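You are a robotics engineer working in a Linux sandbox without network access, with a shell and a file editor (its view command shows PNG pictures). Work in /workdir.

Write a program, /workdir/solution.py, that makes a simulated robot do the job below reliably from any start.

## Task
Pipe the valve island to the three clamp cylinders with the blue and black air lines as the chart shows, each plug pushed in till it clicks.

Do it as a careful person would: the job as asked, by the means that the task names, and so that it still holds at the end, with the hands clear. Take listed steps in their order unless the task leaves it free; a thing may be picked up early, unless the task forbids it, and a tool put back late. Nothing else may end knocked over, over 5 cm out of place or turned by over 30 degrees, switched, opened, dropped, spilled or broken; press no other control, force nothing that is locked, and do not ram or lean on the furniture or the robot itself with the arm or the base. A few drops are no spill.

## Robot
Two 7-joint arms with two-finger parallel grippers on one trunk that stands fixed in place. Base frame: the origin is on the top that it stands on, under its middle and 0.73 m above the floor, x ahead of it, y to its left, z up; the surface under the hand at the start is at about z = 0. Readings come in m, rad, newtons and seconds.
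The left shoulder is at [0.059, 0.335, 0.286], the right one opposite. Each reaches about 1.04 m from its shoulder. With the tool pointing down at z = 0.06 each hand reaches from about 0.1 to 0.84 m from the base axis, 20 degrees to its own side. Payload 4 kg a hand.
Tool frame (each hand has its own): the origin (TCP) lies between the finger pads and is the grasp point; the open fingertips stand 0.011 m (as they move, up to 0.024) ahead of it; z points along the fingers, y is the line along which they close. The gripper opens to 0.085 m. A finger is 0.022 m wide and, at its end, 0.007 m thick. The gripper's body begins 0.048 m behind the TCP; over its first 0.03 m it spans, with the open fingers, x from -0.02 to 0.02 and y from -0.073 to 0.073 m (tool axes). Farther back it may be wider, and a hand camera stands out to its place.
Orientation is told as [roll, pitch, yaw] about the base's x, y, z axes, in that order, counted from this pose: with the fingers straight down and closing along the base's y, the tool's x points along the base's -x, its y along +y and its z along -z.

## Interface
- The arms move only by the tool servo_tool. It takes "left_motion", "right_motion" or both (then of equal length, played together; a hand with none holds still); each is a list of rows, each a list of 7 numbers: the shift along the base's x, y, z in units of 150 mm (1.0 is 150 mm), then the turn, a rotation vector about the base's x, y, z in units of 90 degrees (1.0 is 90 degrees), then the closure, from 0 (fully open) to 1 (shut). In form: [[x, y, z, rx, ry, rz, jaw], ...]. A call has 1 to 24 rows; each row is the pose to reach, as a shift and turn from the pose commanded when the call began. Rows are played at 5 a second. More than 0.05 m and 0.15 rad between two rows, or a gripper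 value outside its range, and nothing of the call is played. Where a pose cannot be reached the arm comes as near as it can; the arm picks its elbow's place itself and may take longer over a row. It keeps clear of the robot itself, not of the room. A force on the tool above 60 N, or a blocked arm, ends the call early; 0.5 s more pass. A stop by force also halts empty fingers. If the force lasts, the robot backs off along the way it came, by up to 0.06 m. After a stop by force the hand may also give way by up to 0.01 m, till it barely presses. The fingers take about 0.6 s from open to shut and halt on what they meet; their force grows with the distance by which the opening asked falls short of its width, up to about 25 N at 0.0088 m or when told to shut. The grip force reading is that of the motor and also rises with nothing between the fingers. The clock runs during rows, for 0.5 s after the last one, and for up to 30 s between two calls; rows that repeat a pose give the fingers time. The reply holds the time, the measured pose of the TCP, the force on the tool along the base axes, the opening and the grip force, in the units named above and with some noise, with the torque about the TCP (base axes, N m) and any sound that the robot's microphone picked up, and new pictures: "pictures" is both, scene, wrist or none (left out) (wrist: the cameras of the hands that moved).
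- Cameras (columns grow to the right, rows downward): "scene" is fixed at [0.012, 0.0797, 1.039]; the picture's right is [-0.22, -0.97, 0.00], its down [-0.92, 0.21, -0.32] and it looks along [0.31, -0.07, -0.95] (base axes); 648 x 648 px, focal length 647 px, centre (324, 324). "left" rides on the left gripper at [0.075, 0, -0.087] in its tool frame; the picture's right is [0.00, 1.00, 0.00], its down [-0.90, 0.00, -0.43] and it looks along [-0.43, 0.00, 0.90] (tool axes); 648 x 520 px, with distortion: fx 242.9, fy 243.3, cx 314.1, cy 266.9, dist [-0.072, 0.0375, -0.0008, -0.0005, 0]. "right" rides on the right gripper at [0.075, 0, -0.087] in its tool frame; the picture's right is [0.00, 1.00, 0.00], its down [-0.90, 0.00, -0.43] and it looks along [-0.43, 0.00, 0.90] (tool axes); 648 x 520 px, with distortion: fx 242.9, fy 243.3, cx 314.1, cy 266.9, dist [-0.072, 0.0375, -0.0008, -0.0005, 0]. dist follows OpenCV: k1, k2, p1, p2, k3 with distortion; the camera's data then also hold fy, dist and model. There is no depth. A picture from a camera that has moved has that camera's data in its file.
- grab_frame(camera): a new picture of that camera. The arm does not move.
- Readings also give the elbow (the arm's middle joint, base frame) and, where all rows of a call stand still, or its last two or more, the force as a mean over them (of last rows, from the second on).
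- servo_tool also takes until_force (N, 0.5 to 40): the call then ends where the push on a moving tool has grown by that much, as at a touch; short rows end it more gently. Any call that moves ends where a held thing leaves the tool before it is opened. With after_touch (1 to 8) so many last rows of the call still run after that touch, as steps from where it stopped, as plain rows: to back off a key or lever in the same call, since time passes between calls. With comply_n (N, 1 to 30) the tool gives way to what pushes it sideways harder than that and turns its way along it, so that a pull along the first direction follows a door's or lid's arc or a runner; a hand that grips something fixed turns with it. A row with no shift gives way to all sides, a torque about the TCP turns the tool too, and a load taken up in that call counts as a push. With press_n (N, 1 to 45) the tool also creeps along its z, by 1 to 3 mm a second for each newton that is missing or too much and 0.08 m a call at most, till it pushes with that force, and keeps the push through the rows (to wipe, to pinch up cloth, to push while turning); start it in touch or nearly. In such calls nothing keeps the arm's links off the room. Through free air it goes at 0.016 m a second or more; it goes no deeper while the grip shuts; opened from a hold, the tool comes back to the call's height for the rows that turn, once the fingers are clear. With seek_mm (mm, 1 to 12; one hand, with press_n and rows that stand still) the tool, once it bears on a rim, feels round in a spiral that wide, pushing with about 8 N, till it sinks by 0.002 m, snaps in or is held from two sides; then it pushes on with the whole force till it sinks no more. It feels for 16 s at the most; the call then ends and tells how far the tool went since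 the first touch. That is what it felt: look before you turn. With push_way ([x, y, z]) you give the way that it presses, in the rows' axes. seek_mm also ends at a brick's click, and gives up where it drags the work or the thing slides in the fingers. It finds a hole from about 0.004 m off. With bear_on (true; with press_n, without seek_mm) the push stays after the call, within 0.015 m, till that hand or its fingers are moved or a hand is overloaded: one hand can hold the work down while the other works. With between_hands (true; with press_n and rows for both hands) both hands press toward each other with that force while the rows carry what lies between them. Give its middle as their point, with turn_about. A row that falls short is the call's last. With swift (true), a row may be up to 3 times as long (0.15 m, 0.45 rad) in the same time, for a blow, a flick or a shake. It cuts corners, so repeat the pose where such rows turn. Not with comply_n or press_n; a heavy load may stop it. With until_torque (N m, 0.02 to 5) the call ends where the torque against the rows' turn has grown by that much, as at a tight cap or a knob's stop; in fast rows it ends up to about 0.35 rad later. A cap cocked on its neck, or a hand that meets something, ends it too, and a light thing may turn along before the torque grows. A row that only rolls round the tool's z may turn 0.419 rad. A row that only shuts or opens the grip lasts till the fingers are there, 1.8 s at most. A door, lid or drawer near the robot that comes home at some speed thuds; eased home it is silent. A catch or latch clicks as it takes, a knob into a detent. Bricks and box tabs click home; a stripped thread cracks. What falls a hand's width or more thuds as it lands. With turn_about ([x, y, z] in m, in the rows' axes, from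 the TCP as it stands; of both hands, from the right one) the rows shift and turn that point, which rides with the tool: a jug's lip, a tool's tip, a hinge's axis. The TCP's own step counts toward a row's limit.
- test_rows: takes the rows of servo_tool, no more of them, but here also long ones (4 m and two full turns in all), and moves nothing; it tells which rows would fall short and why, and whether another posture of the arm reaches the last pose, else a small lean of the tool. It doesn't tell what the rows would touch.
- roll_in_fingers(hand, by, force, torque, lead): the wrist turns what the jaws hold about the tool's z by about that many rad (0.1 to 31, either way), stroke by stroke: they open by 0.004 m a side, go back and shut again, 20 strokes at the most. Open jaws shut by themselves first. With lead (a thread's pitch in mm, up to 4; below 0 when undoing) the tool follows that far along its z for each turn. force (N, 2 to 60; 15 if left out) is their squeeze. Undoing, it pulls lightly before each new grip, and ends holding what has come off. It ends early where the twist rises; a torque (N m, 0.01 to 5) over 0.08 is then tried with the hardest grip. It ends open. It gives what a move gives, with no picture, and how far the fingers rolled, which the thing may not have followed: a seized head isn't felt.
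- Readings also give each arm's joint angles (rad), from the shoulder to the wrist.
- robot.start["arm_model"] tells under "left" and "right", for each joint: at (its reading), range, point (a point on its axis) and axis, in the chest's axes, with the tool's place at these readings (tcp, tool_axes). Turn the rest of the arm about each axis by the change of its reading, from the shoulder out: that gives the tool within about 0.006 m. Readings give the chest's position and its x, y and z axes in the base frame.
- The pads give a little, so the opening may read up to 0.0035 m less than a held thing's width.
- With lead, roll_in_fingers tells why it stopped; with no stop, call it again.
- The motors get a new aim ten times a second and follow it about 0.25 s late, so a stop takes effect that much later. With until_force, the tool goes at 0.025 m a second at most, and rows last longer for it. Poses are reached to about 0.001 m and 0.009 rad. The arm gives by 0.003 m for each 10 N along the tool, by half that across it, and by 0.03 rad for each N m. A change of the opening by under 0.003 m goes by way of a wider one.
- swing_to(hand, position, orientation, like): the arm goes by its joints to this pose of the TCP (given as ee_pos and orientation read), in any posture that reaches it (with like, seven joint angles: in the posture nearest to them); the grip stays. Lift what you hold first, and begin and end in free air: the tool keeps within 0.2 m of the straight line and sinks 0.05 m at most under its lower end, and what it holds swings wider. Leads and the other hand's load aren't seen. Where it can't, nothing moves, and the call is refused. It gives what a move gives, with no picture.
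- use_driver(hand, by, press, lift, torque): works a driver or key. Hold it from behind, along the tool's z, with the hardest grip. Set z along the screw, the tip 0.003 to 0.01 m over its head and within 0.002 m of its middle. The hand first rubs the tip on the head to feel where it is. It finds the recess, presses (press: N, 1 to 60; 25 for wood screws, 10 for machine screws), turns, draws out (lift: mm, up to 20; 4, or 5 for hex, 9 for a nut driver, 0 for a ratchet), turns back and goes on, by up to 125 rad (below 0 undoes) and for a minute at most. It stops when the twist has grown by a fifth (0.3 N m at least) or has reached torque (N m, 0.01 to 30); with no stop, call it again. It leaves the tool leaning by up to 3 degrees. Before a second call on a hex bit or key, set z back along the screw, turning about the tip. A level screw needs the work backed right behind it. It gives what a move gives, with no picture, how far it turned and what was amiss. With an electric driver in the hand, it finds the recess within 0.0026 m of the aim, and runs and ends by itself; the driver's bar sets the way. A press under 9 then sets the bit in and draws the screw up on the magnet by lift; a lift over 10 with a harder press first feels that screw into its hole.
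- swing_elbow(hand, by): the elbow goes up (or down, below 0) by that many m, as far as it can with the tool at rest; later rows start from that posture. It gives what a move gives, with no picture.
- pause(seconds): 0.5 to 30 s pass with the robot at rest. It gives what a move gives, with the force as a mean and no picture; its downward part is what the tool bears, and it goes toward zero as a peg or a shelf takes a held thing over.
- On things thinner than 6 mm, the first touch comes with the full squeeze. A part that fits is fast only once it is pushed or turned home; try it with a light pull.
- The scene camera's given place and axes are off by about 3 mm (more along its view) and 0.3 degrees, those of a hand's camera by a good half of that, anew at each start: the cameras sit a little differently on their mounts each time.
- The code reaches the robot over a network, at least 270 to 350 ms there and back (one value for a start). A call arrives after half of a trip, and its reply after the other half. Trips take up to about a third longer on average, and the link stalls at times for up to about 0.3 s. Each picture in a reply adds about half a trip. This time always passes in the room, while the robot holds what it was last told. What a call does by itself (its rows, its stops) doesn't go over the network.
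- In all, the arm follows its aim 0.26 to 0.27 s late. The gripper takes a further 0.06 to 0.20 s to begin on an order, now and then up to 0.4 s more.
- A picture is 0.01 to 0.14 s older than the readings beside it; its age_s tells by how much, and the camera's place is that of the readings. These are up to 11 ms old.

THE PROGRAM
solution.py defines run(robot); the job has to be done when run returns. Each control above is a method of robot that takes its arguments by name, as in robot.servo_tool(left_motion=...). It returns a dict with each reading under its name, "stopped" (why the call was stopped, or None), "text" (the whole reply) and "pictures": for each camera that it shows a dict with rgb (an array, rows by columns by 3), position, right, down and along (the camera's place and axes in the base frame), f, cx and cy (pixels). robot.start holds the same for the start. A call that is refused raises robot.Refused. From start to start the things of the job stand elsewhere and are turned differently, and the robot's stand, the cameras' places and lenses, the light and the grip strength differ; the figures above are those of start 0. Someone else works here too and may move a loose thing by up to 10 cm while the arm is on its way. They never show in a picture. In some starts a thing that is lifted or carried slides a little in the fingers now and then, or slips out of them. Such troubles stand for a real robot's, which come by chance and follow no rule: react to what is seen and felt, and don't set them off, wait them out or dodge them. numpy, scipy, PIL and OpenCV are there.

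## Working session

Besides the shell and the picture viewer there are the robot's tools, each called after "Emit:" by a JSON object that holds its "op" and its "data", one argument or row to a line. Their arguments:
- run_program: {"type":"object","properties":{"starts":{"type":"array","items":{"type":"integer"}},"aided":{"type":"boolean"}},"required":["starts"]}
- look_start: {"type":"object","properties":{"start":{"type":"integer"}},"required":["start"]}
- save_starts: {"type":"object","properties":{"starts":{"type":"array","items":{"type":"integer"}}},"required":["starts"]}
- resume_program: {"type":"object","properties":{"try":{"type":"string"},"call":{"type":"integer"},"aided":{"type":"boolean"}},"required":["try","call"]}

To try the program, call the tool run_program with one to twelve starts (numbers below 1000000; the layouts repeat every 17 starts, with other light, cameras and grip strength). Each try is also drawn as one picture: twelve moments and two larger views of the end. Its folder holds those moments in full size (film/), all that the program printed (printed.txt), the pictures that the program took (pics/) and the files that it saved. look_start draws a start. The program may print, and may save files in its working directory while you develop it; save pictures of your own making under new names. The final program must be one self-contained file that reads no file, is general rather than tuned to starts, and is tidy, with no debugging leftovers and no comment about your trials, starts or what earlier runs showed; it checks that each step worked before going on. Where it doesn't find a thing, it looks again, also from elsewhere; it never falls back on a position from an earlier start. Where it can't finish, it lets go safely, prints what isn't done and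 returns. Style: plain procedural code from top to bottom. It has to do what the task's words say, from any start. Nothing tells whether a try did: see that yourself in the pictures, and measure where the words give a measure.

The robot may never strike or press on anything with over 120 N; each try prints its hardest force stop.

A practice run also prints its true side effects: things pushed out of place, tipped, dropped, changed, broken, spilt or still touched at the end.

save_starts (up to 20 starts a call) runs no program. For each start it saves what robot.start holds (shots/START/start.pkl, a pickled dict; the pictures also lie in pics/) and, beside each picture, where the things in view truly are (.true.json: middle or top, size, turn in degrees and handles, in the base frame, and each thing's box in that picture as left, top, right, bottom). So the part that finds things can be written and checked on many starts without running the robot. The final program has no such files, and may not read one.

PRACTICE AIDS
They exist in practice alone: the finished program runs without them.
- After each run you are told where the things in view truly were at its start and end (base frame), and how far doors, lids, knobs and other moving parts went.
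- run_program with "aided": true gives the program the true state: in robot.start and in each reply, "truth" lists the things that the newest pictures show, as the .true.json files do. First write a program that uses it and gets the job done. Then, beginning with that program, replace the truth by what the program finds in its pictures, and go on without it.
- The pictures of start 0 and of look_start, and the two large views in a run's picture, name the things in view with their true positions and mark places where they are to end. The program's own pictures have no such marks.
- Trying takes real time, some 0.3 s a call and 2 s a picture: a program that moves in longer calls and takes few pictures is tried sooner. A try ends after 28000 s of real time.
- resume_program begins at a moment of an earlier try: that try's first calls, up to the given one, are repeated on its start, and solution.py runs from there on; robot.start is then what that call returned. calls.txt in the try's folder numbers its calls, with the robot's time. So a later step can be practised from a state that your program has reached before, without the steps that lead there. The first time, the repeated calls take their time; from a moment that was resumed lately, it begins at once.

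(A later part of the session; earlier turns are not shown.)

View /workdir/v/m2.png

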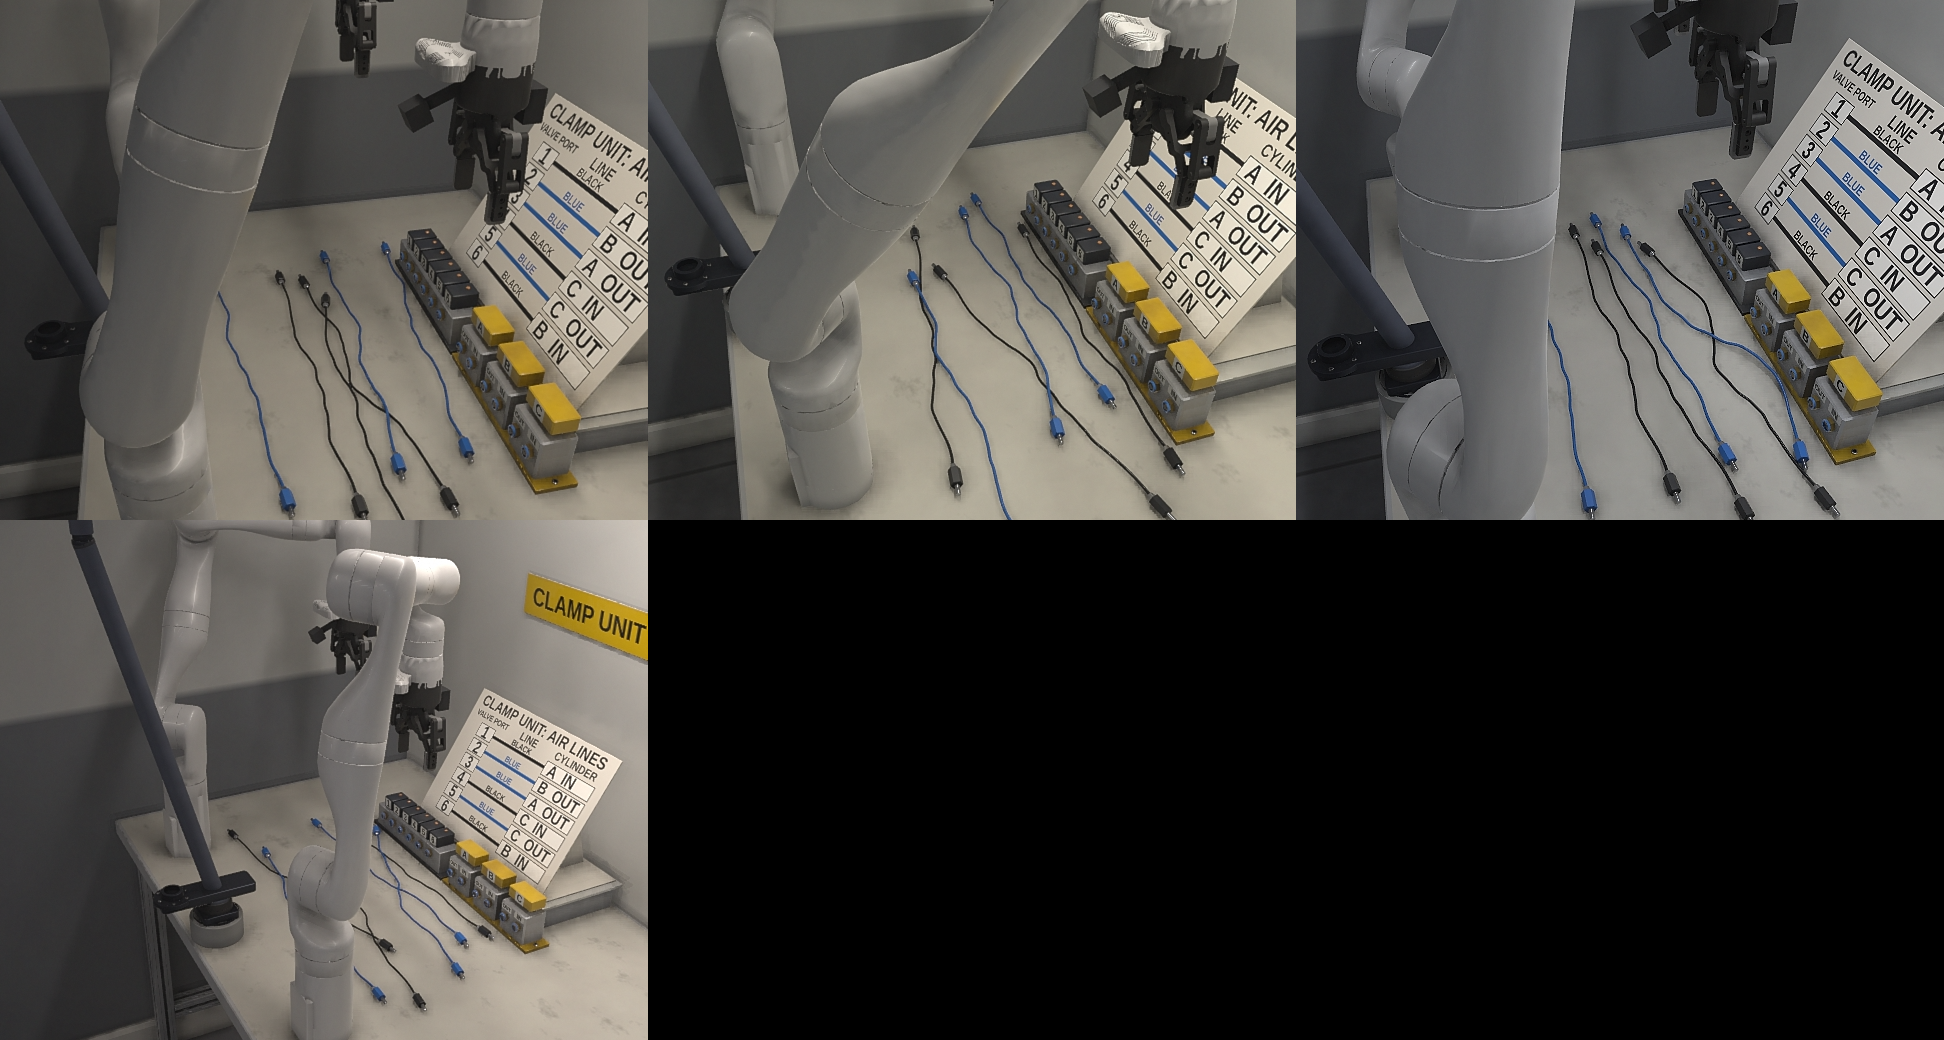

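View /workdir/v/r.png

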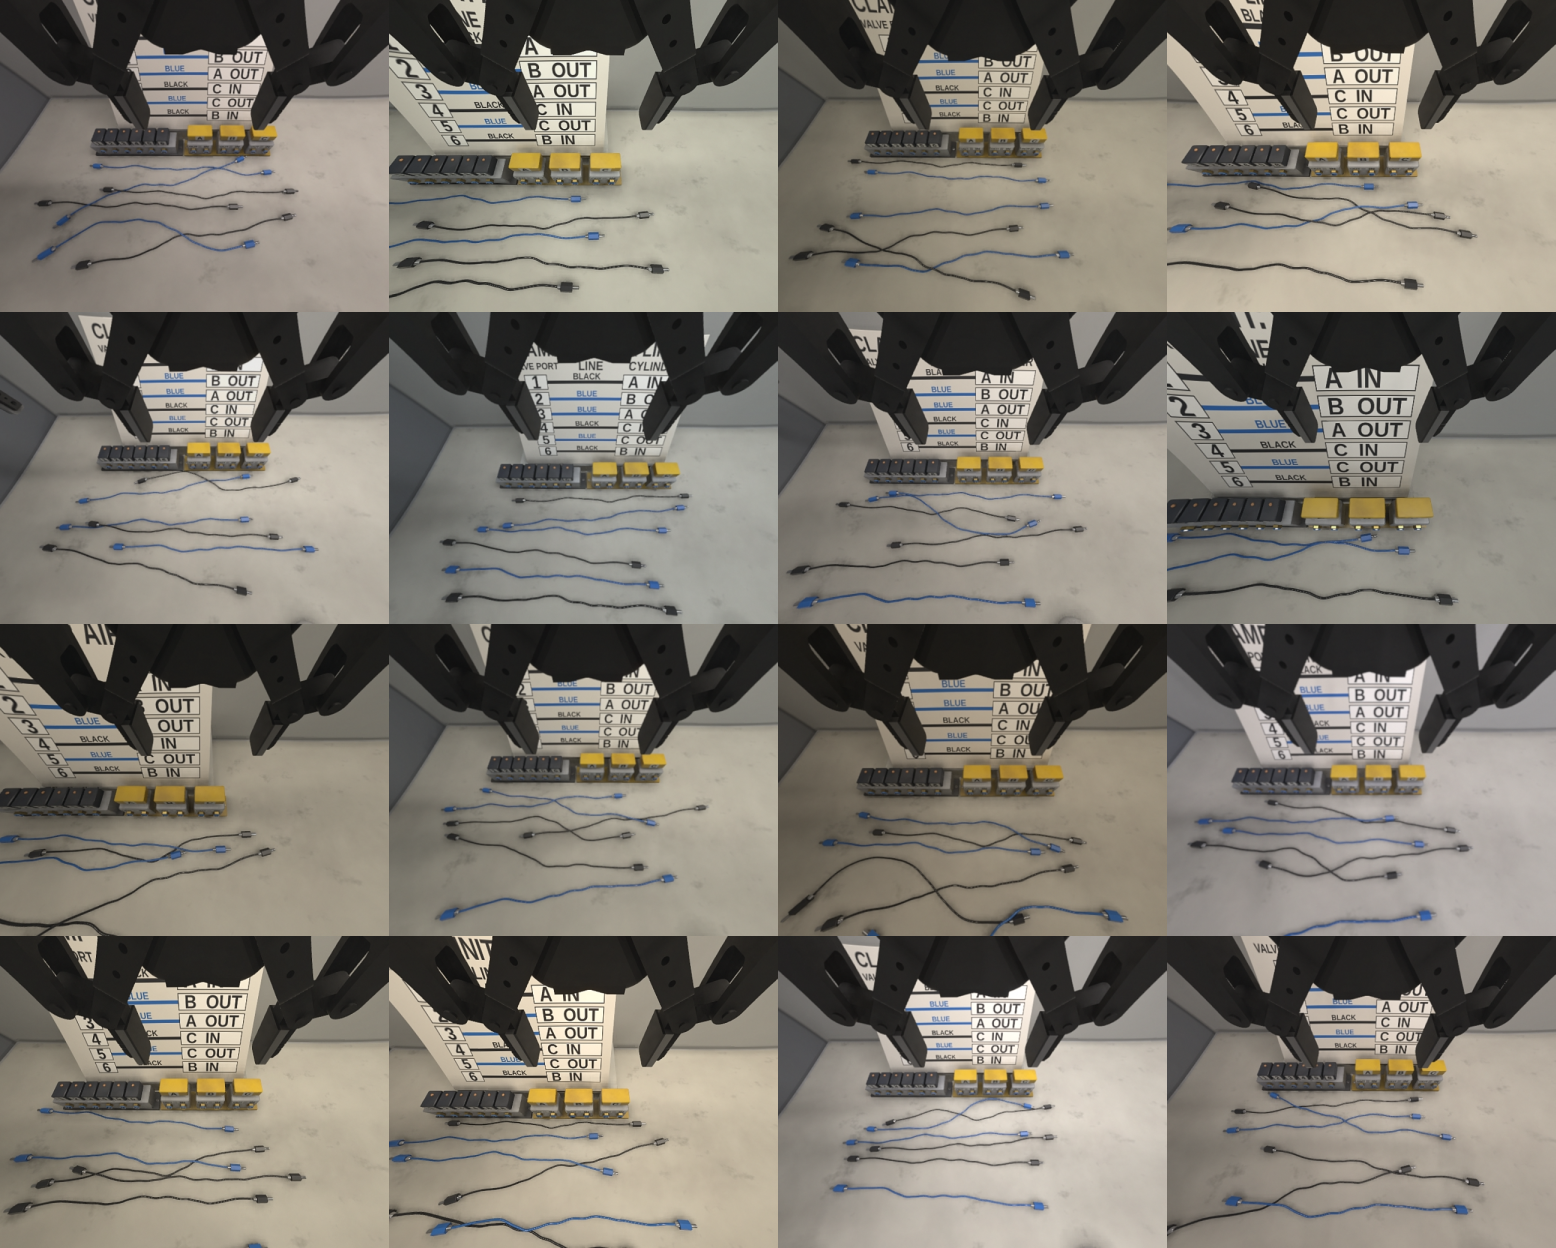

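```bash
cd /workdir; mkdir -p dev; cat > dev/base.py <<'EOF'
import numpy as np, cv2, time, pickle
from scipy.spatial.transform import Rotation as Rot
DOWN = np.diag([-1.0, 1.0, -1.0])
S = {"jaw": {"left": 0.0, "right": 0.0}}
def rot(yaw=0, tilt=0):
    return Rot.from_euler("yz", [-tilt, yaw], degrees=True).as_matrix() @ DOWN
def pose(h, r=None):
    r = r or S["r"]
    return np.array(r[h + "_ee_pos"]), Rot.from_euler("xyz", r[h + "_orientation"]).as_matrix() @ DOWN
def move(robot, goals, step=0.04, turn=0.13, pictures="none", hold=0, **kw):
    # goals: hand -> (p, R, gap)
    d = {}
    n = 1
    for h, (p, R, gap) in goals.items():
        p0, R0 = pose(h)
        dp = np.zeros(3) if p is None else np.array(p) - p0
        dr = np.zeros(3) if R is None else Rot.from_matrix(R @ R0.T).as_rotvec()
        if gap is not None: S["jaw"][h] = float(np.clip(1 - gap / 0.085, 0, 1))
        d[h] = (dp, dr)
        n = max(n, int(np.ceil(np.linalg.norm(dp) / step)), int(np.ceil(np.linalg.norm(dr) / turn)))
    k = 0
    while k < n:
        m = min(24 - hold, n - k)
        a = {}
        for h, (dp, dr) in d.items():
            rows = [list(map(float, np.r_[dp * (i + 1) / n / 0.15, dr * (i + 1) / n / (np.pi / 2), S["jaw"][h]])) for i in range(m)]
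            a[h + "_motion"] = rows + [rows[-1]] * hold
        k += m
        t = time.time()
        S["r"] = robot.servo_tool(pictures=pictures if k == n else "none", **a, **kw)
        r = S["r"]
        print("move", m, "rows real %.1f" % (time.time() - t), "clock", r["clock"], r["stopped"], *[(h, r[h + "_ee_pos"], r[h + "_orientation"], r[h + "_ft_force"], r[h + "_finger_gap"]) for h in goals], flush=True)
        if r["stopped"]: print(r["text"]); break
    return S["r"]
EOF
cat dev/base.py > solution.py; cat >> solution.py <<'EOF'
def run(robot):
    S["r"] = robot.start
    print(robot.start.keys(), dir(robot))
    move(robot, {"left": ([0.33, 0.2, 0.25], rot(0, 0), 0.085), "right": ([0.33, -0.2, 0.25], rot(0, 0), 0.085)}, pictures="wrist")
    print(S["r"]["text"])
    move(robot, {"left": ([0.40, 0.16, 0.08], rot(0, 20), 0.085), "right": ([0.40, -0.16, 0.08], rot(0, 20), 0.085)}, pictures="wrist")
    move(robot, {"left": ([0.46, 0.16, 0.06], rot(0, 25), 0.085), "right": ([0.46, -0.16, 0.06], rot(0, 25), 0.085)}, pictures="both")
    move(robot, {"left": ([0.43, 0.12, 0.06], rot(30, 25), 0.085), "right": ([0.43, -0.22, 0.06], rot(30, 25), 0.085)}, pictures="wrist")
    move(robot, {"left": ([0.33, 0.2, 0.1], rot(0, 0), 0.085), "right": ([0.33, -0.2, 0.1], rot(0, 0), 0.085)})
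    move(robot, {"left": ([0.232, 0.176, 0.04], rot(82, 20), 0.05), "right": ([0.267, -0.313, 0.04], rot(-93, 20), 0.05)}, pictures="both")
    print(S["r"]["text"])
    move(robot, {"left": ([0.232, 0.176, 0.1], rot(82, 20), 0.05), "right": ([0.267, -0.313, 0.1], rot(-93, 20), 0.05)}, pictures="wrist")
EOF
```

```text
(no output)
```

Emit:
{"op": "run_program", "data": {
  "starts": [0],
  "aided": true
}}

```text
start 0: the program ran to its end; ended at 18 s after 7 calls; force stops 0; side effects: none; picture: runs/002_start0/film.png
truly, at the start (base frame, m): blue air line middle [0.194, -0.091, 0.003]; blue air plug middle [0.232, 0.176, 0.007], turned -8.0 degrees; blue air plug middle [0.155, -0.358, 0.007], turned 172.0 degrees; black air line middle [0.389, 0.07, 0.003]; black air plug middle [0.321, 0.33, 0.007], turned 12.0 degrees; black air plug middle [0.438, -0.193, 0.007], turned -180.0 degrees; black air line middle [0.278, -0.044, 0.003]; black air plug middle [0.293, 0.226, 0.007], turned 2.0 degrees; black air plug middle [0.267, -0.313, 0.007], turned 177.0 degrees; blue air line middle [0.384, 0.067, 0.003]; blue air plug middle [0.392, 0.33, 0.007], turned 16.0 degrees; blue air plug middle [0.326, -0.194, 0.007], turned 164.0 degrees; black air line middle [0.303, 0.013, 0.003]; black air plug middle [0.229, 0.272, 0.007], turned 11.0 degrees; black air plug middle [0.369, -0.248, 0.007], turned -164.0 degrees; blue air line middle [0.403, -0.074, 0.004]
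truly, at the end (base frame, m): blue air line middle [0.194, -0.091, 0.003]; blue air plug middle [0.232, 0.176, 0.007], turned -8.0 degrees; blue air plug middle [0.155, -0.358, 0.007], turned 172.0 degrees; black air line middle [0.389, 0.07, 0.003]; black air plug middle [0.438, -0.193, 0.007], turned -180.0 degrees; black air line middle [0.278, -0.044, 0.003]; black air plug middle [0.293, 0.226, 0.007], turned 2.0 degrees; black air plug middle [0.267, -0.313, 0.007], turned 177.0 degrees; blue air line middle [0.384, 0.067, 0.003]; blue air plug middle [0.392, 0.33, 0.007], turned 16.0 degrees; blue air plug middle [0.326, -0.194, 0.007], turned 164.0 degrees; black air line middle [0.303, 0.013, 0.003]; black air plug middle [0.229, 0.272, 0.007], turned 11.0 degrees; black air plug middle [0.369, -0.248, 0.007], turned -164.0 degrees; blue air line middle [0.403, -0.074, 0.004]; blue air plug middle [0.365, 0.179, 0.007], turned 33.0 degrees
[0.02, 0.02, -0.01]
right_finger_gap: 0.0854
right_gripper_force: 0.0
right_joint angles: [-0.218, 0.094, -0.709, 1.99, 0.07, 1.08, 2.62]
right_elbow: [0.0914, -0.3432, 0.7041]
left joints allow a turn about the tool's z of: [0.349, -5.76]
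right joints allow a turn about the tool's z of: [5.76, -1.745]
chest position: [-0.0001, -0.0001, 0.2858]
chest axes: [[1.0, 0.0, 0.0], [0.0, 1.0, 0.0], [0.0, 0.0, 1.0]]
move 5 rows real 3.0 clock 4.5 None ('left', [0.4014, 0.1584, 0.0795], [-0.004, -0.346, 0.002], [0.7, 0.3, 0.1], 0.0852) ('right', [0.3992, -0.1576, 0.0831], [0.0, -0.344, 0.002], [1.1, 0.5, -0.5], 0.0854)
move 2 rows real 2.5 clock 6.1 None ('left', [0.4596, 0.16, 0.059], [0.005, -0.433, 0.0], [0.0, 0.8, -0.1], 0.0852) ('right', [0.4606, -0.1608, 0.0585], [0.0, -0.436, 0.002], [0.2, 0.5, -0.1], 0.0854)
move 5 rows real 2.9 clock 8.5 None ('left', [0.4288, 0.1187, 0.0605], [0.003, -0.44, 0.522], [0.4, -0.6, 0.4], 0.0852) ('right', [0.428, -0.2208, 0.059], [0.0, -0.436, 0.522], [-0.9, -0.8, 0.1], 0.0854)
move 6 rows real 2.2 clock 11.6 None ('left', [0.3303, 0.2016, 0.1003], [-0.007, -0.002, -0.004], [0.2, -0.8, -0.1], 0.0852) ('right', [0.3302, -0.2017, 0.1007], [0.0, -0.007, -0.003], [-0.7, 0.9, 0.3], 0.0854)
move 13 rows real 6.1 clock 16.1 None ('left', [0.2324, 0.1755, 0.0401], [0.004, -0.345, 1.433], [0.1, -0.4, -0.6], 0.0504) ('right', [0.2678, -0.3125, 0.0411], [0.0, -0.347, -1.626], [0.9, 0.4, 0.1], 0.0498)
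clock: 16.1
left_ee_pos: [0.2324, 0.1755, 0.0401]
left_orientation: [0.004, -0.345, 1.433]
left_ft_force: [0.1, -0.4, -0.6]
left_torque: [0.04, 0.0, 0.02]
left_finger_gap: 0.0504
left_gripper_force: 0.1
left_joint angles: [1.019, 0.581, 0.005, 2.328, 0.421, 0.543, 0.298]
left_elbow: [0.1867, 0.1341, 0.6375]
right_ee_pos: [0.2678, -0.3125, 0.0411]
right_orientation: [0.0, -0.347, -1.626]
right_ft_force: [0.9, 0.4, 0.1]
right_torque: [0.0, 0.01, 0.01]
right_finger_gap: 0.0498
right_gripper_force: 0.1
right_joint angles: [1.243, 0.782, 1.061, 2.529, 2.274, -0.449, -1.082]
right_elbow: [0.1624, -0.0505, 0.5801]
left joints allow a turn about the tool's z of: [4.014, -4.363]
right joints allow a turn about the tool's z of: [2.094, -4.887]
chest position: [-0.0001, -0.0001, 0.2858]
chest axes: [[1.0, 0.0, 0.0], [0.0, 1.0, 0.0], [0.0, 0.0, 1.0]]
move 2 rows real 2.3 clock 17.8 None ('left', [0.2306, 0.1751, 0.1009], [0.0, -0.349, 1.431], [0.2, -0.2, 0.3], 0.0504) ('right', [0.2669, -0.3128, 0.0987], [0.0, -0.344, -1.625], [-0.6, 0.6, -0.6], 0.0504)
```

```bash
cd /workdir; ls runs/002_start0 runs/002_start0/pics; head -c 1500 runs/002_start0/printed.txt; cat runs/002_start0/calls.txt | cut -c1-200
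cat > dev/mont.py <<'EOF'
import sys,cv2,numpy as np
# usage: mont.py out cols scale files...
out,cols,sc=sys.argv[1],int(sys.argv[2]),float(sys.argv[3])
ims=[]
for f in sys.argv[4:]:
    crop=None
    if ':' in f: f,c=f.split(':'); crop=list(map(int,c.split(',')))
    im=cv2.imread(f)
    if im.shape[:2]==(520,648): im=im[::-1,::-1]
    if crop: im=im[crop[1]:crop[3],crop[0]:crop[2]]
    im=cv2.resize(im,None,fx=sc,fy=sc,interpolation=cv2.INTER_CUBIC if sc>1 else cv2.INTER_AREA)
    cv2.putText(im,f.split('/')[-1][:-4],(3,12),0,0.45,(0,255,255),1)
    ims.append(im)
H=max(i.shape[0] for i in ims);W=max(i.shape[1] for i in ims)
ims=[np.pad(i,((0,H-i.shape[0]),(0,W-i.shape[1]),(0,0))) for i in ims]
while len(ims)%cols: ims.append(ims[0]*0)
cv2.imwrite(out,np.vstack([np.hstack(ims[k:k+cols]) for k in range(0,len(ims),cols)]))
EOF
```

```text
runs/002_start0:
calls.txt
film
film.png
pics
printed.txt
solution.py

runs/002_start0/pics:
000_left.json
000_left.png
000_right.json
000_right.png
000_scene.json
000_scene.png
001_left.json
001_left.png
001_right.json
001_right.png
002_left.json
002_left.png
002_right.json
002_right.png
003_left.json
003_left.png
003_right.json
003_right.png
003_scene.json
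003_scene.png
004_left.json
004_left.png
004_right.json
004_right.png
007_left.json
007_left.png
007_right.json
007_right.png
007_scene.json
007_scene.png
008_left.json
008_left.png
008_right.json
008_right.png
dict_keys(['stopped', 'text', 'clock', 'left_ee_pos', 'left_orientation', 'left_ft_force', 'left_torque', 'left_finger_gap', 'left_gripper_force', 'left_joint angles', 'left_elbow', 'right_ee_pos', 'right_orientation', 'right_ft_force', 'right_torque', 'right_finger_gap', 'right_gripper_force', 'right_joint angles', 'right_elbow', 'chest position', 'chest axes', 'truth', 'pictures', 'arm_model']) ['Refused', '__class__', '__delattr__', '__dict__', '__dir__', '__doc__', '__eq__', '__firstlineno__', '__format__', '__ge__', '__getattr__', '__getattribute__', '__getstate__', '__gt__', '__hash__', '__init__', '__init_subclass__', '__le__', '__lt__', '__module__', '__ne__', '__new__', '__reduce__', '__reduce_ex__', '__repr__', '__setattr__', '__sizeof__', '__static_attributes__', '__str__', '__subclasshook__', '__weakref__', '_answer', '_n', 'start']
move 4 rows real 2.4 clock 1.7 None ('left', [0.3299, 0.2021, 0.2507], [0.0, -0.002, 0.0], [0.2, -0.2, -0.1], 0.0852) ('right', [0.3312, -0.2003, 0.2481], [0.0, -0.002, 0.0], [0.0, 0.6, -0.4], 0.0854)
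clock: 1.7
left_ee_pos: [0.3299, 0.2021, 0.2507]
left_orientation: [0.0, -0.002, 0.0]
left_ft_force: [0.2, -0.2, -0.1]
left_torque: [-0.02, -0.03, 0.01]
left_finger_gap: 0.0852
left_gripper_force: 0.0
left_joint angles: [-0.208, 0.084, -0.688, 1.988, 0.061, 1.087, 2.634]
left_elbow: [0.086, 0.3458, 0.7052]
right_ee_pos: [0.3312, -0.2003, 0.2481]
right_orientation: [0.0, -0.002, 0.0]
right_ft_force: [0.0, 0.6, -0.4]
right_torque: [0.02, 0.1 1.7 s servo_tool
2 4.5 s servo_tool
3 6.1 s servo_tool
4 8.5 s servo_tool
5 11.6 s servo_tool
6 16.1 s servo_tool
7 17.8 s servo_tool
```

```bash
cd /workdir; P=runs/002_start0/pics; python3 dev/mont.py v/a.png 3 1 $P/001_left.png $P/001_right.png $P/002_left.png $P/003_left.png $P/003_right.png $P/004_right.png;  python3 dev/mont.py v/b.png 2 3 $P/007_left.png:184,150,484,400 $P/007_right.png:184,150,484,400 $P/003_left.png:184,100,484,350 $P/003_right.png:184,100,484,350
```

```text
(no output)
```

View /workdir/v/a.png

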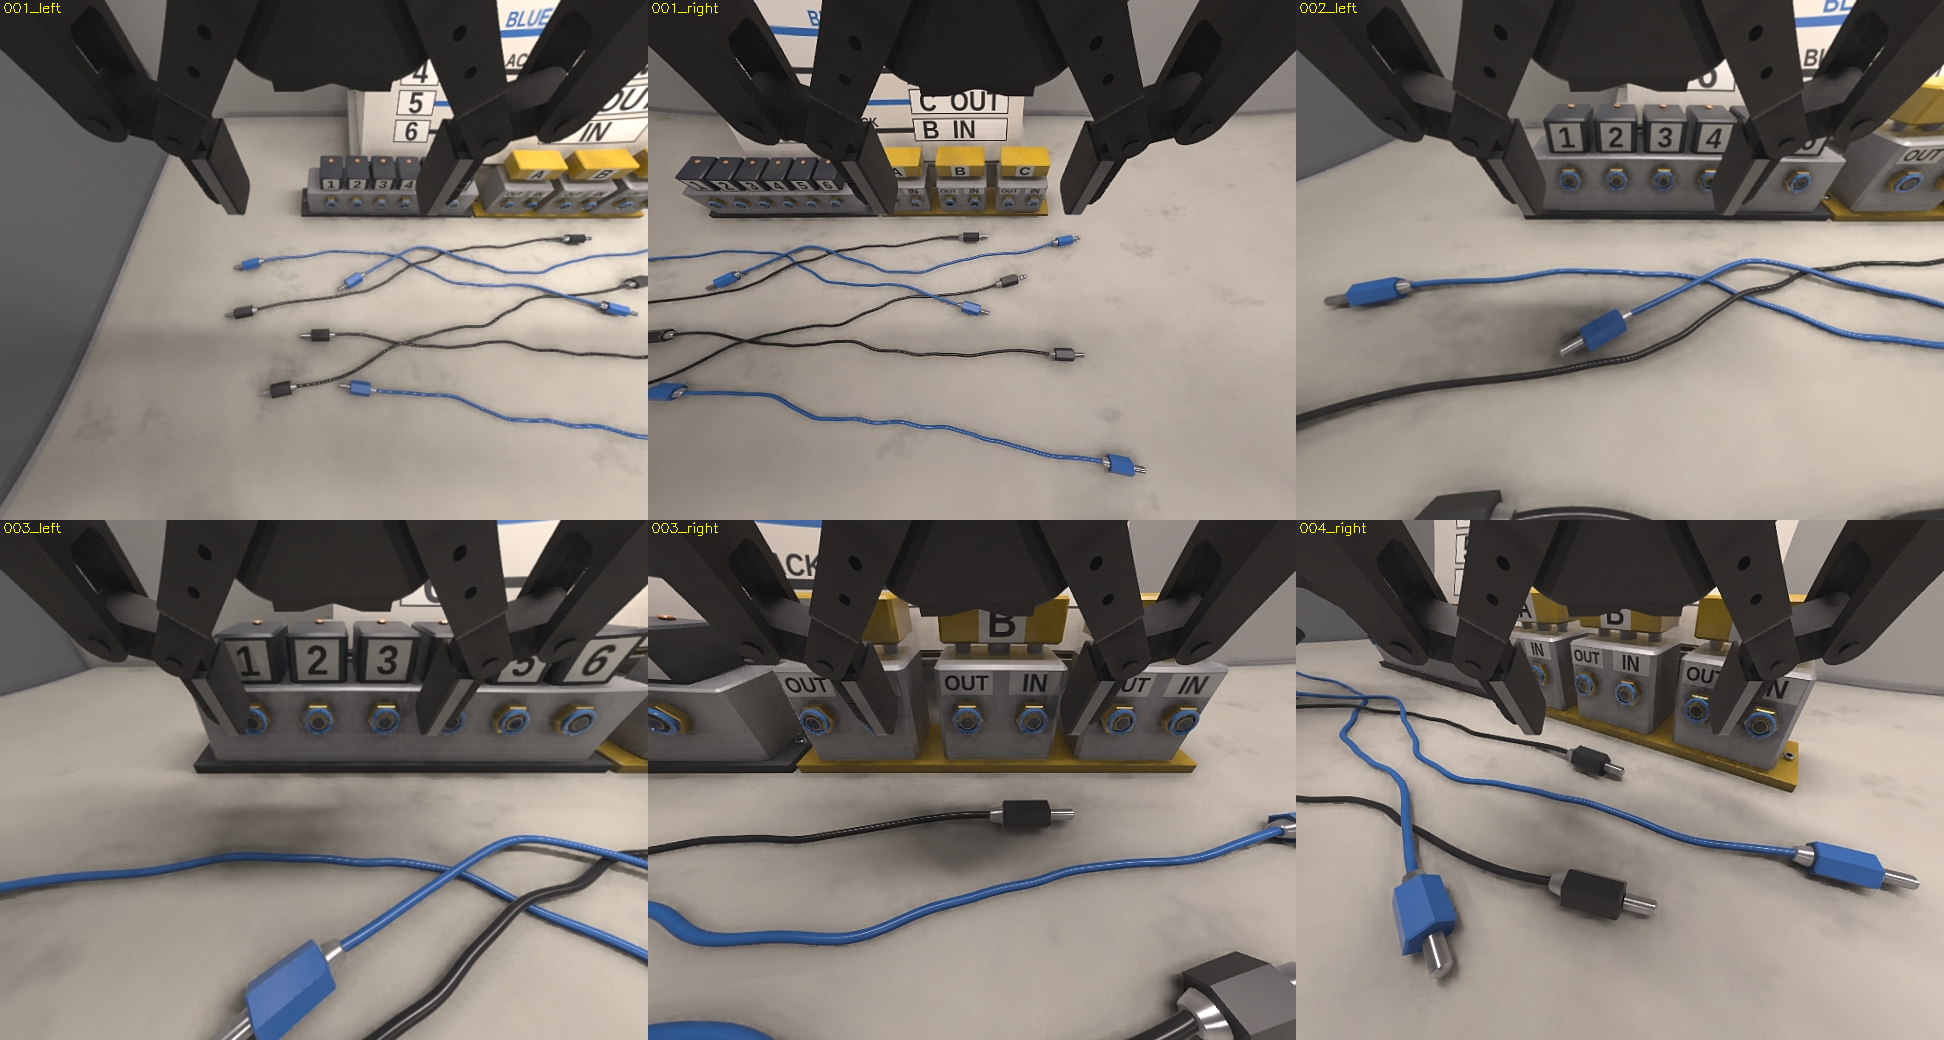

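View /workdir/v/b.png

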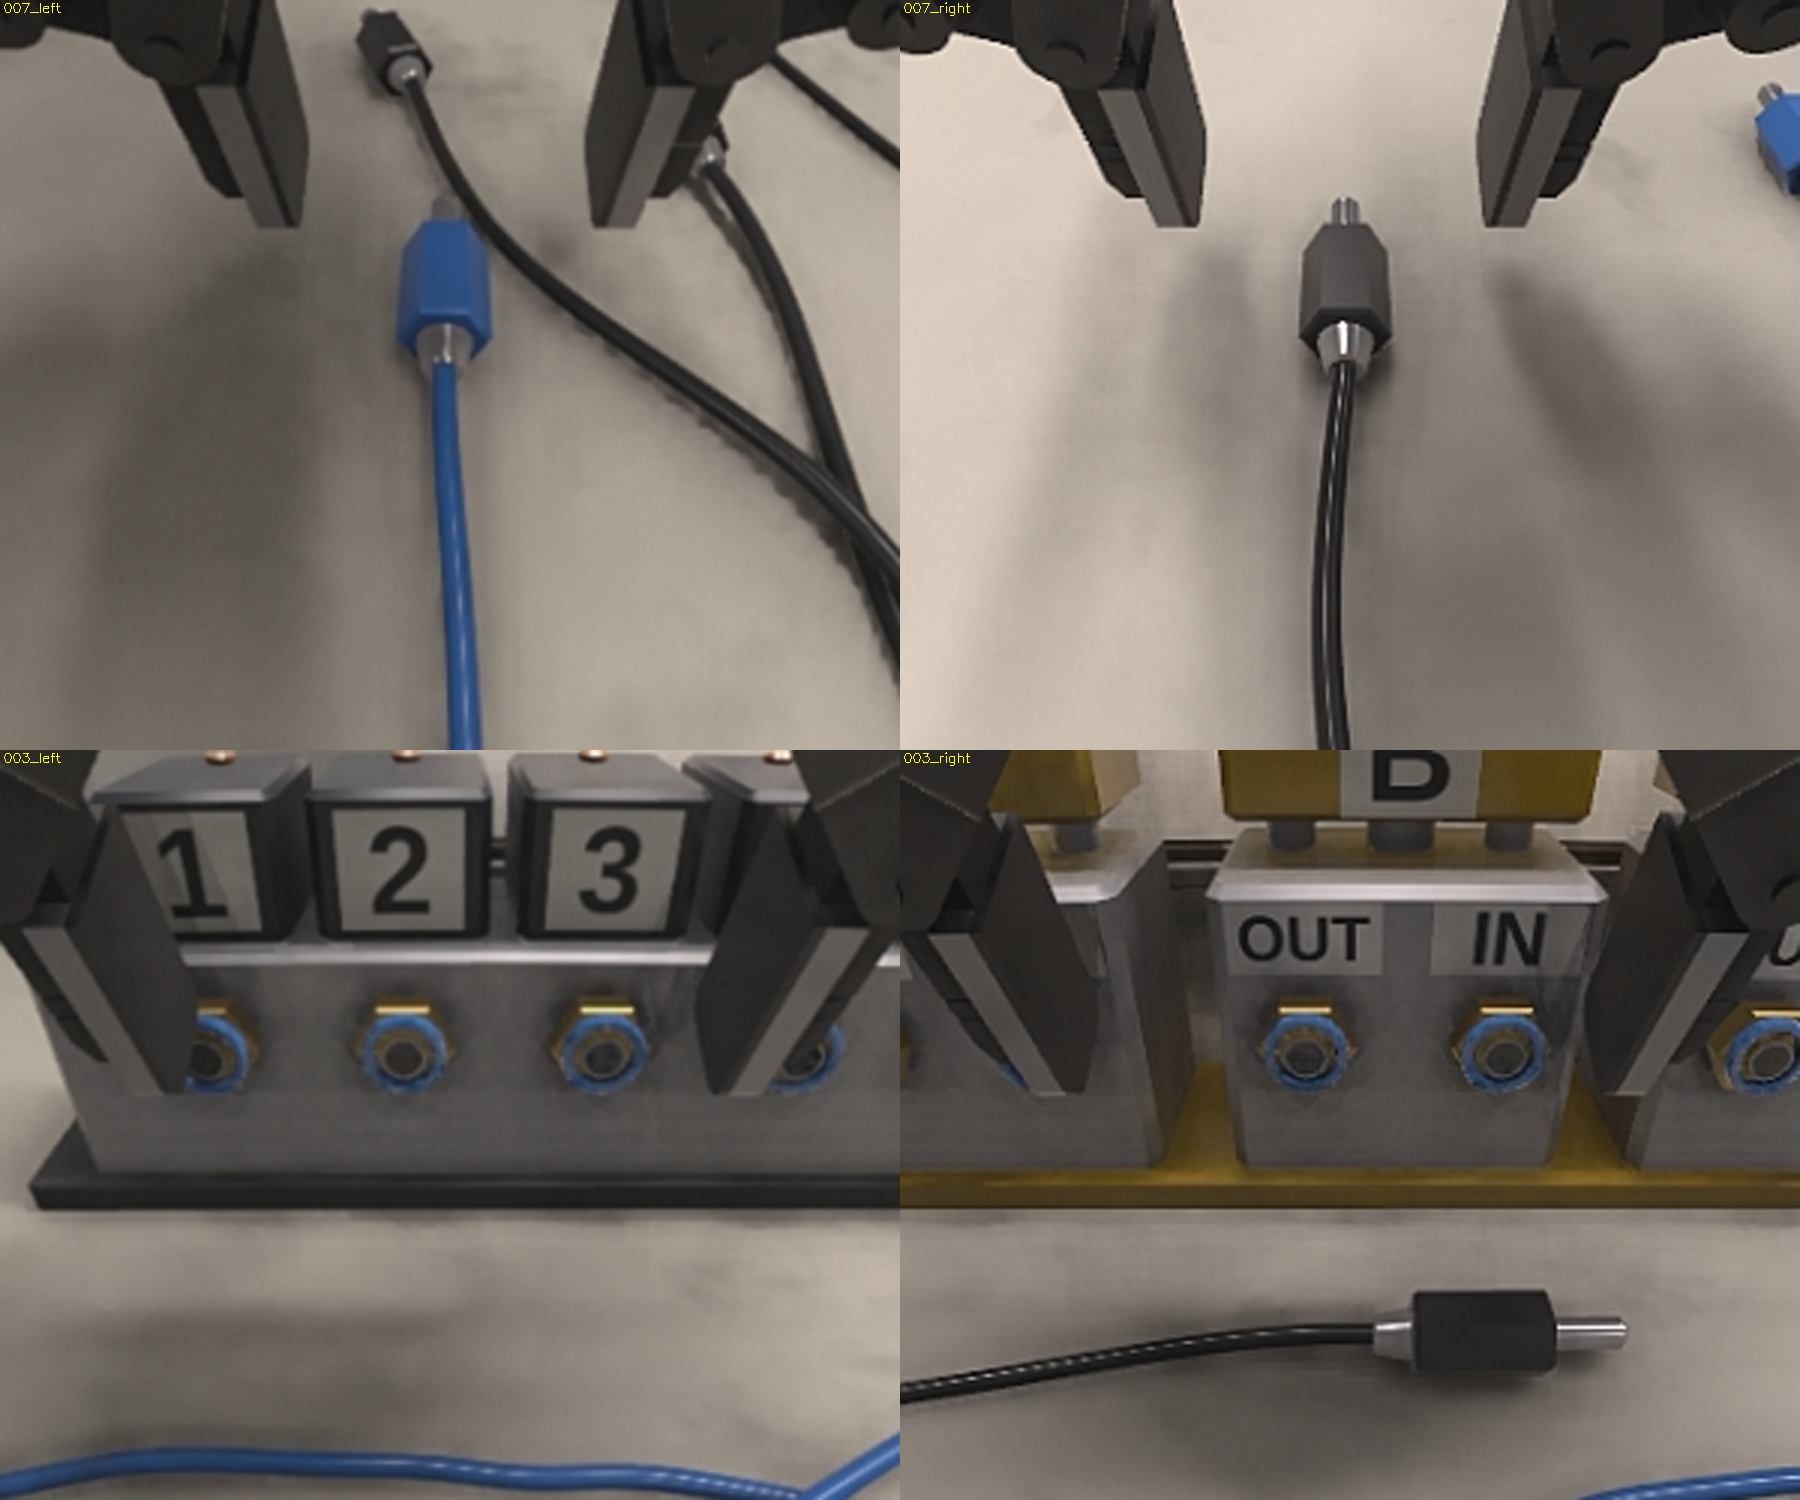

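```bash
cd /workdir; cat > dev/cam.py <<'EOF'
import numpy as np, cv2, json
def load(f):
    f=f.replace('.png','')
    c=json.load(open(f+'.json'))
    for k in ['position','right','down','along','dist']:
        if k in c: c[k]=np.array(c[k],float)
    c['rgb']=cv2.imread(f+'.png')[:,:,::-1].copy()
    return c
def project(c,P):
    d=np.asarray(P,float)-c['position']
    z=d@c['along']; x=d@c['right']/z; y=d@c['down']/z
    if 'dist' in c:
        k1,k2,p1,p2,k3=c['dist']; r2=x*x+y*y; g=1+k1*r2+k2*r2*r2+k3*r2**3
        x,y=x*g+2*p1*x*y+p2*(r2+2*x*x), y*g+p1*(r2+2*y*y)+2*p2*x*y
    return np.stack([c['cx']+c['f']*x,c['cy']+c.get('fy',c['f'])*y],-1)
def ray(c,uv):
    uv=np.asarray(uv,float)
    K=np.array([[c['f'],0,c['cx']],[0,c.get('fy',c['f']),c['cy']],[0,0,1]])
    n=cv2.undistortPointsIter(uv.reshape(-1,1,2),K,c.get('dist',np.zeros(5)),None,None,(3,30,1e-9)).reshape(-1,2)
    d=n[:,:1]*c['right']+n[:,1:]*c['down']+c['along']
    return (d/np.linalg.norm(d,axis=1,keepdims=True)).reshape(uv.shape[:-1]+(3,))
def tri(obs):
    A=np.zeros((3,3));b=np.zeros(3)
    for c,uv in obs:
        d=ray(c,uv);M=np.eye(3)-np.outer(d,d);A+=M;b+=M@c['position']
    P=np.linalg.solve(A,b)
    return P,[np.round(project(c,P)-uv,1) for c,uv in obs]
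def rect(c,o,u,v,nu,nv):
    j,i=np.meshgrid(np.arange(nu),np.arange(nv))
    P=np.asarray(o)+j[...,None]*np.asarray(u)+i[...,None]*np.asarray(v)
    uv=project(c,P).astype(np.float32)
    return cv2.remap(c['rgb'],uv[...,0],uv[...,1],cv2.INTER_CUBIC)
EOF
cat > /tmp/t.py <<'EOF'
import sys; sys.path.insert(0,'dev')
from cam import *
P='runs/002_start0/pics/'
def rings(c):
    im=c['rgb'].astype(float)
    b=(im[...,2]-im[...,0])/(im.sum(2)+30)
    m=cv2.morphologyEx((b>0.08).astype(np.uint8),cv2.MORPH_CLOSE,np.ones((5,5)))
    n,l,st,ce=cv2.connectedComponentsWithStats(m)
    return [(st[i,0]+st[i,2]/2-.5,st[i,1]+st[i,3]/2-.5,st[i,2],st[i,3]) for i in range(1,n) if 8<st[i,2]<40 and 8<st[i,3]<40 and st[i,4]>40]
for side in ['left','right']:
    cs=[load(P+f'00{k}_{side}') for k in (2,3,4)]
    R=[rings(c) for c in cs]
    for r in sorted(R[1],key=lambda r:-r[0]):
        d=ray(cs[1],r[:2]); X=cs[1]['position']+d*(0.497-cs[1]['position'][0])/d[0]
        obs=[(cs[1],np.array(r[:2]))]
        for k in (0,2):
            uv=project(cs[k],X); q=min(R[k],key=lambda q:np.hypot(*(q[:2]-uv)))
            if np.hypot(*(q[:2]-uv))<14: obs.append((cs[k],np.array(q[:2])))
        if len(obs)>1:
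            X,e=tri(obs); print(side,r,np.round(X,4),e,'dia',r[2]/243*np.dot(X-cs[1]['position'],cs[1]['along']))
EOF
python3 /tmp/t.py
```

```text
left (np.float64(391.5), np.float64(317.5), np.int32(20), np.int32(26)) [0.476  0.204  0.0441] [array([ 1.7, -0.3]), array([-1.1,  0.5]), array([-0.1, -0.3])] dia 0.011020374145213537
left (np.float64(329.0), np.float64(318.5), np.int32(27), np.int32(26)) [0.4775 0.168  0.0436] [array([-0.4, -0.1]), array([ 0.3, -0.5]), array([-0.1,  0.6])] dia 0.015022815765684856
left (np.float64(262.0), np.float64(318.5), np.int32(27), np.int32(26)) [0.478  0.1305 0.0428] [array([-0.1, -1. ]), array([0.1, 0.7])] dia 0.015098573273145685
left (np.float64(68.5), np.float64(318.0), np.int32(34), np.int32(25)) [0.4791 0.0174 0.0425] [array([ 0.1, -0.8]), array([-0.1,  0.6])] dia 0.019087061247764114
right (np.float64(632.0), np.float64(318.5), np.int32(31), np.int32(26)) [0.4854 0.0298 0.0383] [array([-0.1, -0.7]), array([0.1, 0.5])] dia 0.01834316855165066
right (np.float64(328.5), np.float64(318.5), np.int32(26), np.int32(26)) [ 0.4622 -0.1535  0.0507] [array([-0.1,  0.2]), array([ 0.1, -0.1])] dia 0.012597279991850301
right (np.float64(262.0), np.float64(318.5), np.int32(27), np.int32(26)) [ 0.4813 -0.1906  0.0405] [array([-0.3, -0.6]), array([0.2, 0.4])] dia 0.015433860405241823
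right (np.float64(111.5), np.float64(316.5), np.int32(30), np.int32(26)) [ 0.4798 -0.2786  0.0413] [array([-0. , -0.2]), array([0. , 0.1])] dia 0.016917150444569044
```

```bash
cd /workdir; cat > /tmp/t.py <<'EOF'
import sys; sys.path.insert(0,'dev')
from cam import *
P='runs/002_start0/pics/'
out=[]
for f in ['002_left','002_right','001_right','000_scene']:
    c=load(P+f)
    im=rect(c,[0.479,0.28,0.14],[0,-0.0004,0],[0,0,-0.0004],1550,360)
    for y in np.arange(0.28,-0.34,-0.02): 
        u=int(round((0.28-y)/0.0004)); cv2.line(im,(u,350),(u,360),(255,0,0)); cv2.putText(im,'%d'%round(y*1000),(u-10,345),0,0.35,(255,0,0))
    for z in np.arange(0.14,0,-0.02):
        v=int(round((0.14-z)/0.0004)); cv2.line(im,(0,v),(10,v),(255,0,0)); cv2.putText(im,'%d'%round(z*1000),(12,v+4),0,0.35,(255,0,0))
    out.append(im)
cv2.imwrite('v/a.png',np.vstack(out[:3])[:,:,::-1])
# side view triangulation of yellow top corners etc.
EOF
python3 /tmp/t.py
```

```text
(no output)
```

View /workdir/v/a.png

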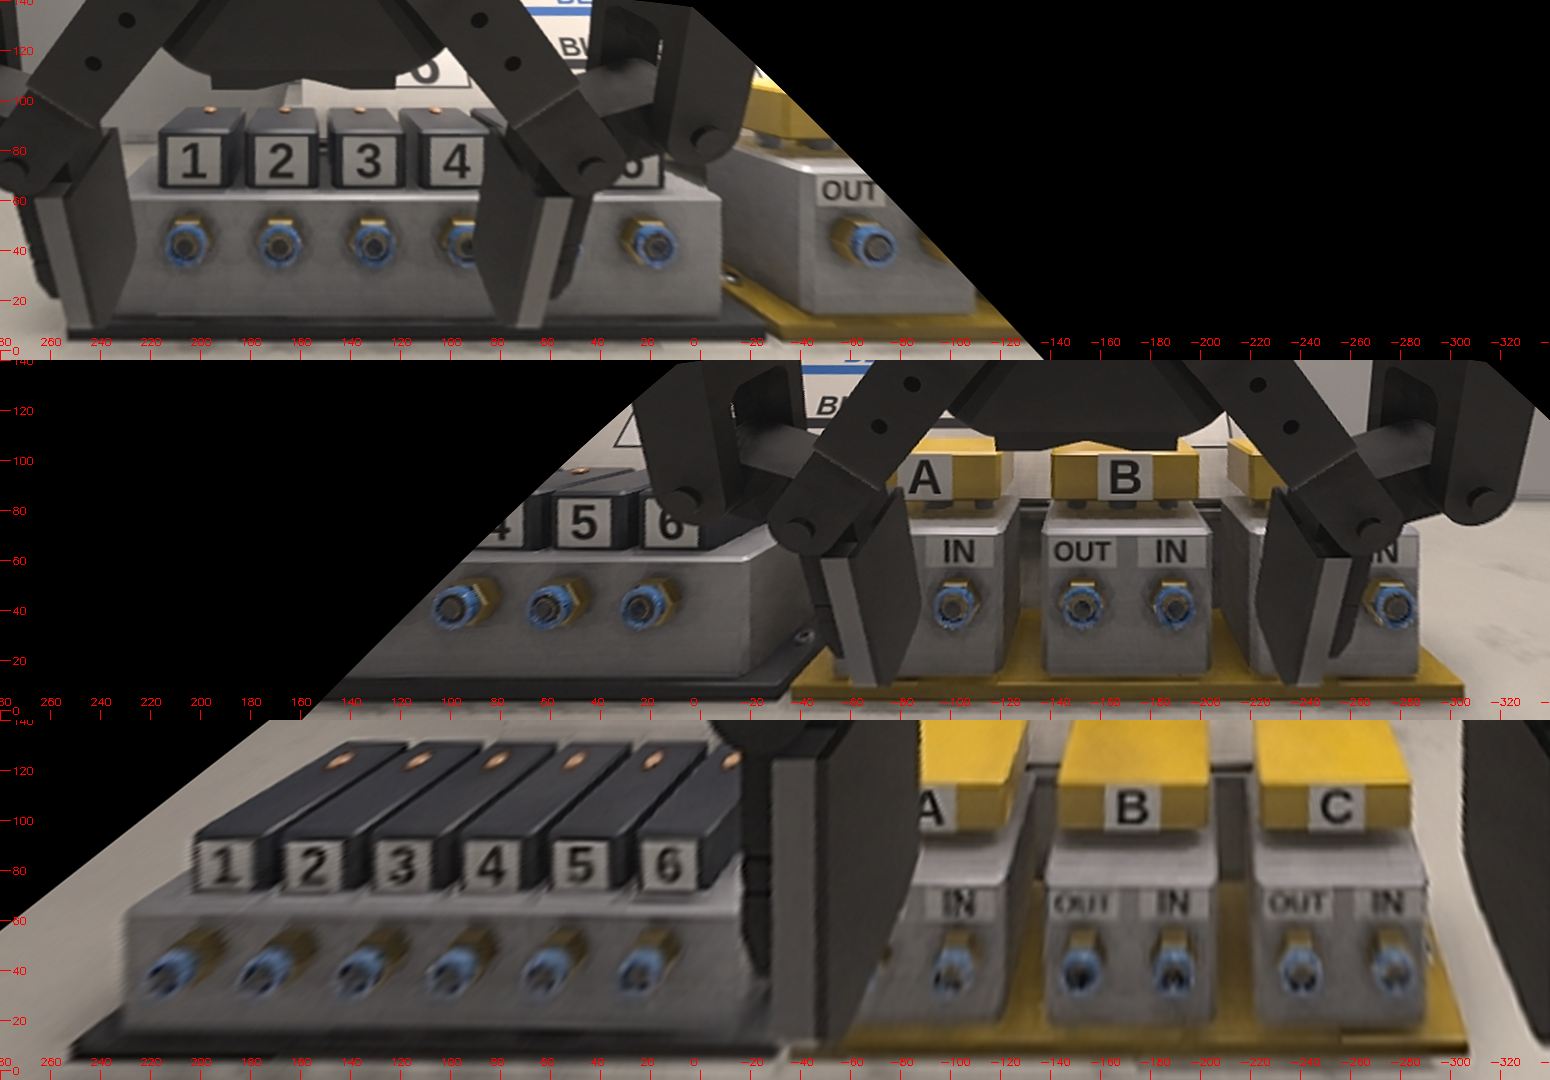

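```bash
cd /workdir; cat >> dev/base.py <<'EOF'
def truth(r, near, d=0.06):
    for t in r.get("truth", []) if isinstance(r.get("truth"), list) else r.get("truth", {}).get("things", []):
        if "plug" in t["name"] and np.linalg.norm(np.array(t["centre"]) - near) < d:
            print("   truth", t["name"], t["centre"], "rel", np.round(np.array(t["centre"]) - near, 4), t.get("yaw"), t.get("tilt"), t.get("foot_top_z"))
def rel(robot, h, d, n=1, gap=None, hold=0, pictures="none", **kw):
    if gap is not None: S["jaw"][h] = float(np.clip(1 - gap / 0.085, 0, 1))
    rows = [[*map(float, np.array(d) * (i + 1) / n / 0.15), 0, 0, 0, S["jaw"][h]] for i in range(n)]
    S["r"] = r = robot.servo_tool(**{h + "_motion": rows + [rows[-1]] * hold}, pictures=pictures, **kw)
    print("rel", d, kw, "clock", r["clock"], r["stopped"], r[h + "_ee_pos"], r[h + "_orientation"], "F", r[h + "_ft_force"], "T", r[h + "_torque"], "gap", r[h + "_finger_gap"], r[h + "_gripper_force"], {k: v for k, v in r.items() if k not in robot.start and "allow" not in k})
    extra = [l for l in r["text"].split("\n") if not l.startswith(("left", "right", "chest", "clock"))]
    if extra: print("   TEXT", extra)
    if pictures != "none": truth(r, np.array(r[h + "_ee_pos"]))
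    return r
EOF
cat dev/base.py > solution.py; cat >> solution.py <<'EOF'
def run(robot):
    S["r"] = robot.start
    h="left"
    move(robot, {"left": ([0.30, 0.11, 0.06], rot(82, 0), 0.035), "right": ([0.36, -0.12, 0.10], rot(60, 30), 0.085)})
    move(robot, {"left": ([0.24, 0.05, 0.035], rot(82, 0), 0.035)})
    rel(robot,h,[0,0,0],hold=2)
    rel(robot,h,[0,0,-0.02],n=10,until_force=3)
    rel(robot,h,[0,0,0],hold=2)
    rel(robot,h,[0,0,0.01],gap=0.014,hold=2)
    rel(robot,h,[0,0,-0.02],n=10,until_force=3)
    rel(robot,h,[0,0,0],hold=2)
    rel(robot,h,[0,0,0.03],gap=0.035)
    move(robot, {"left": ([0.231, 0.170, 0.05], rot(82, 0), 0.035)},pictures="wrist",hold=1)
    move(robot, {"left": ([0.231, 0.170, 0.026], rot(82, 0), 0.035)},pictures="wrist",hold=1)
    rel(robot,h,[0,0,0],gap=0.0,hold=3,pictures="wrist")
    rel(robot,h,[0,0,0.06],n=3,pictures="both")
    move(robot, {"left": ([0.38, 0.168, 0.09], rot(0, 0), None)},pictures="both",hold=1)
    truth(S["r"],pose(h)[0])
    move(robot, {"left": ([0.44, 0.168, 0.060], rot(0, 0), None),"right": ([0.42, 0.0, 0.07], rot(75, 30), 0.085)},pictures="both",hold=1)
    truth(S["r"],pose(h)[0])
EOF
```

```text
(no output)
```

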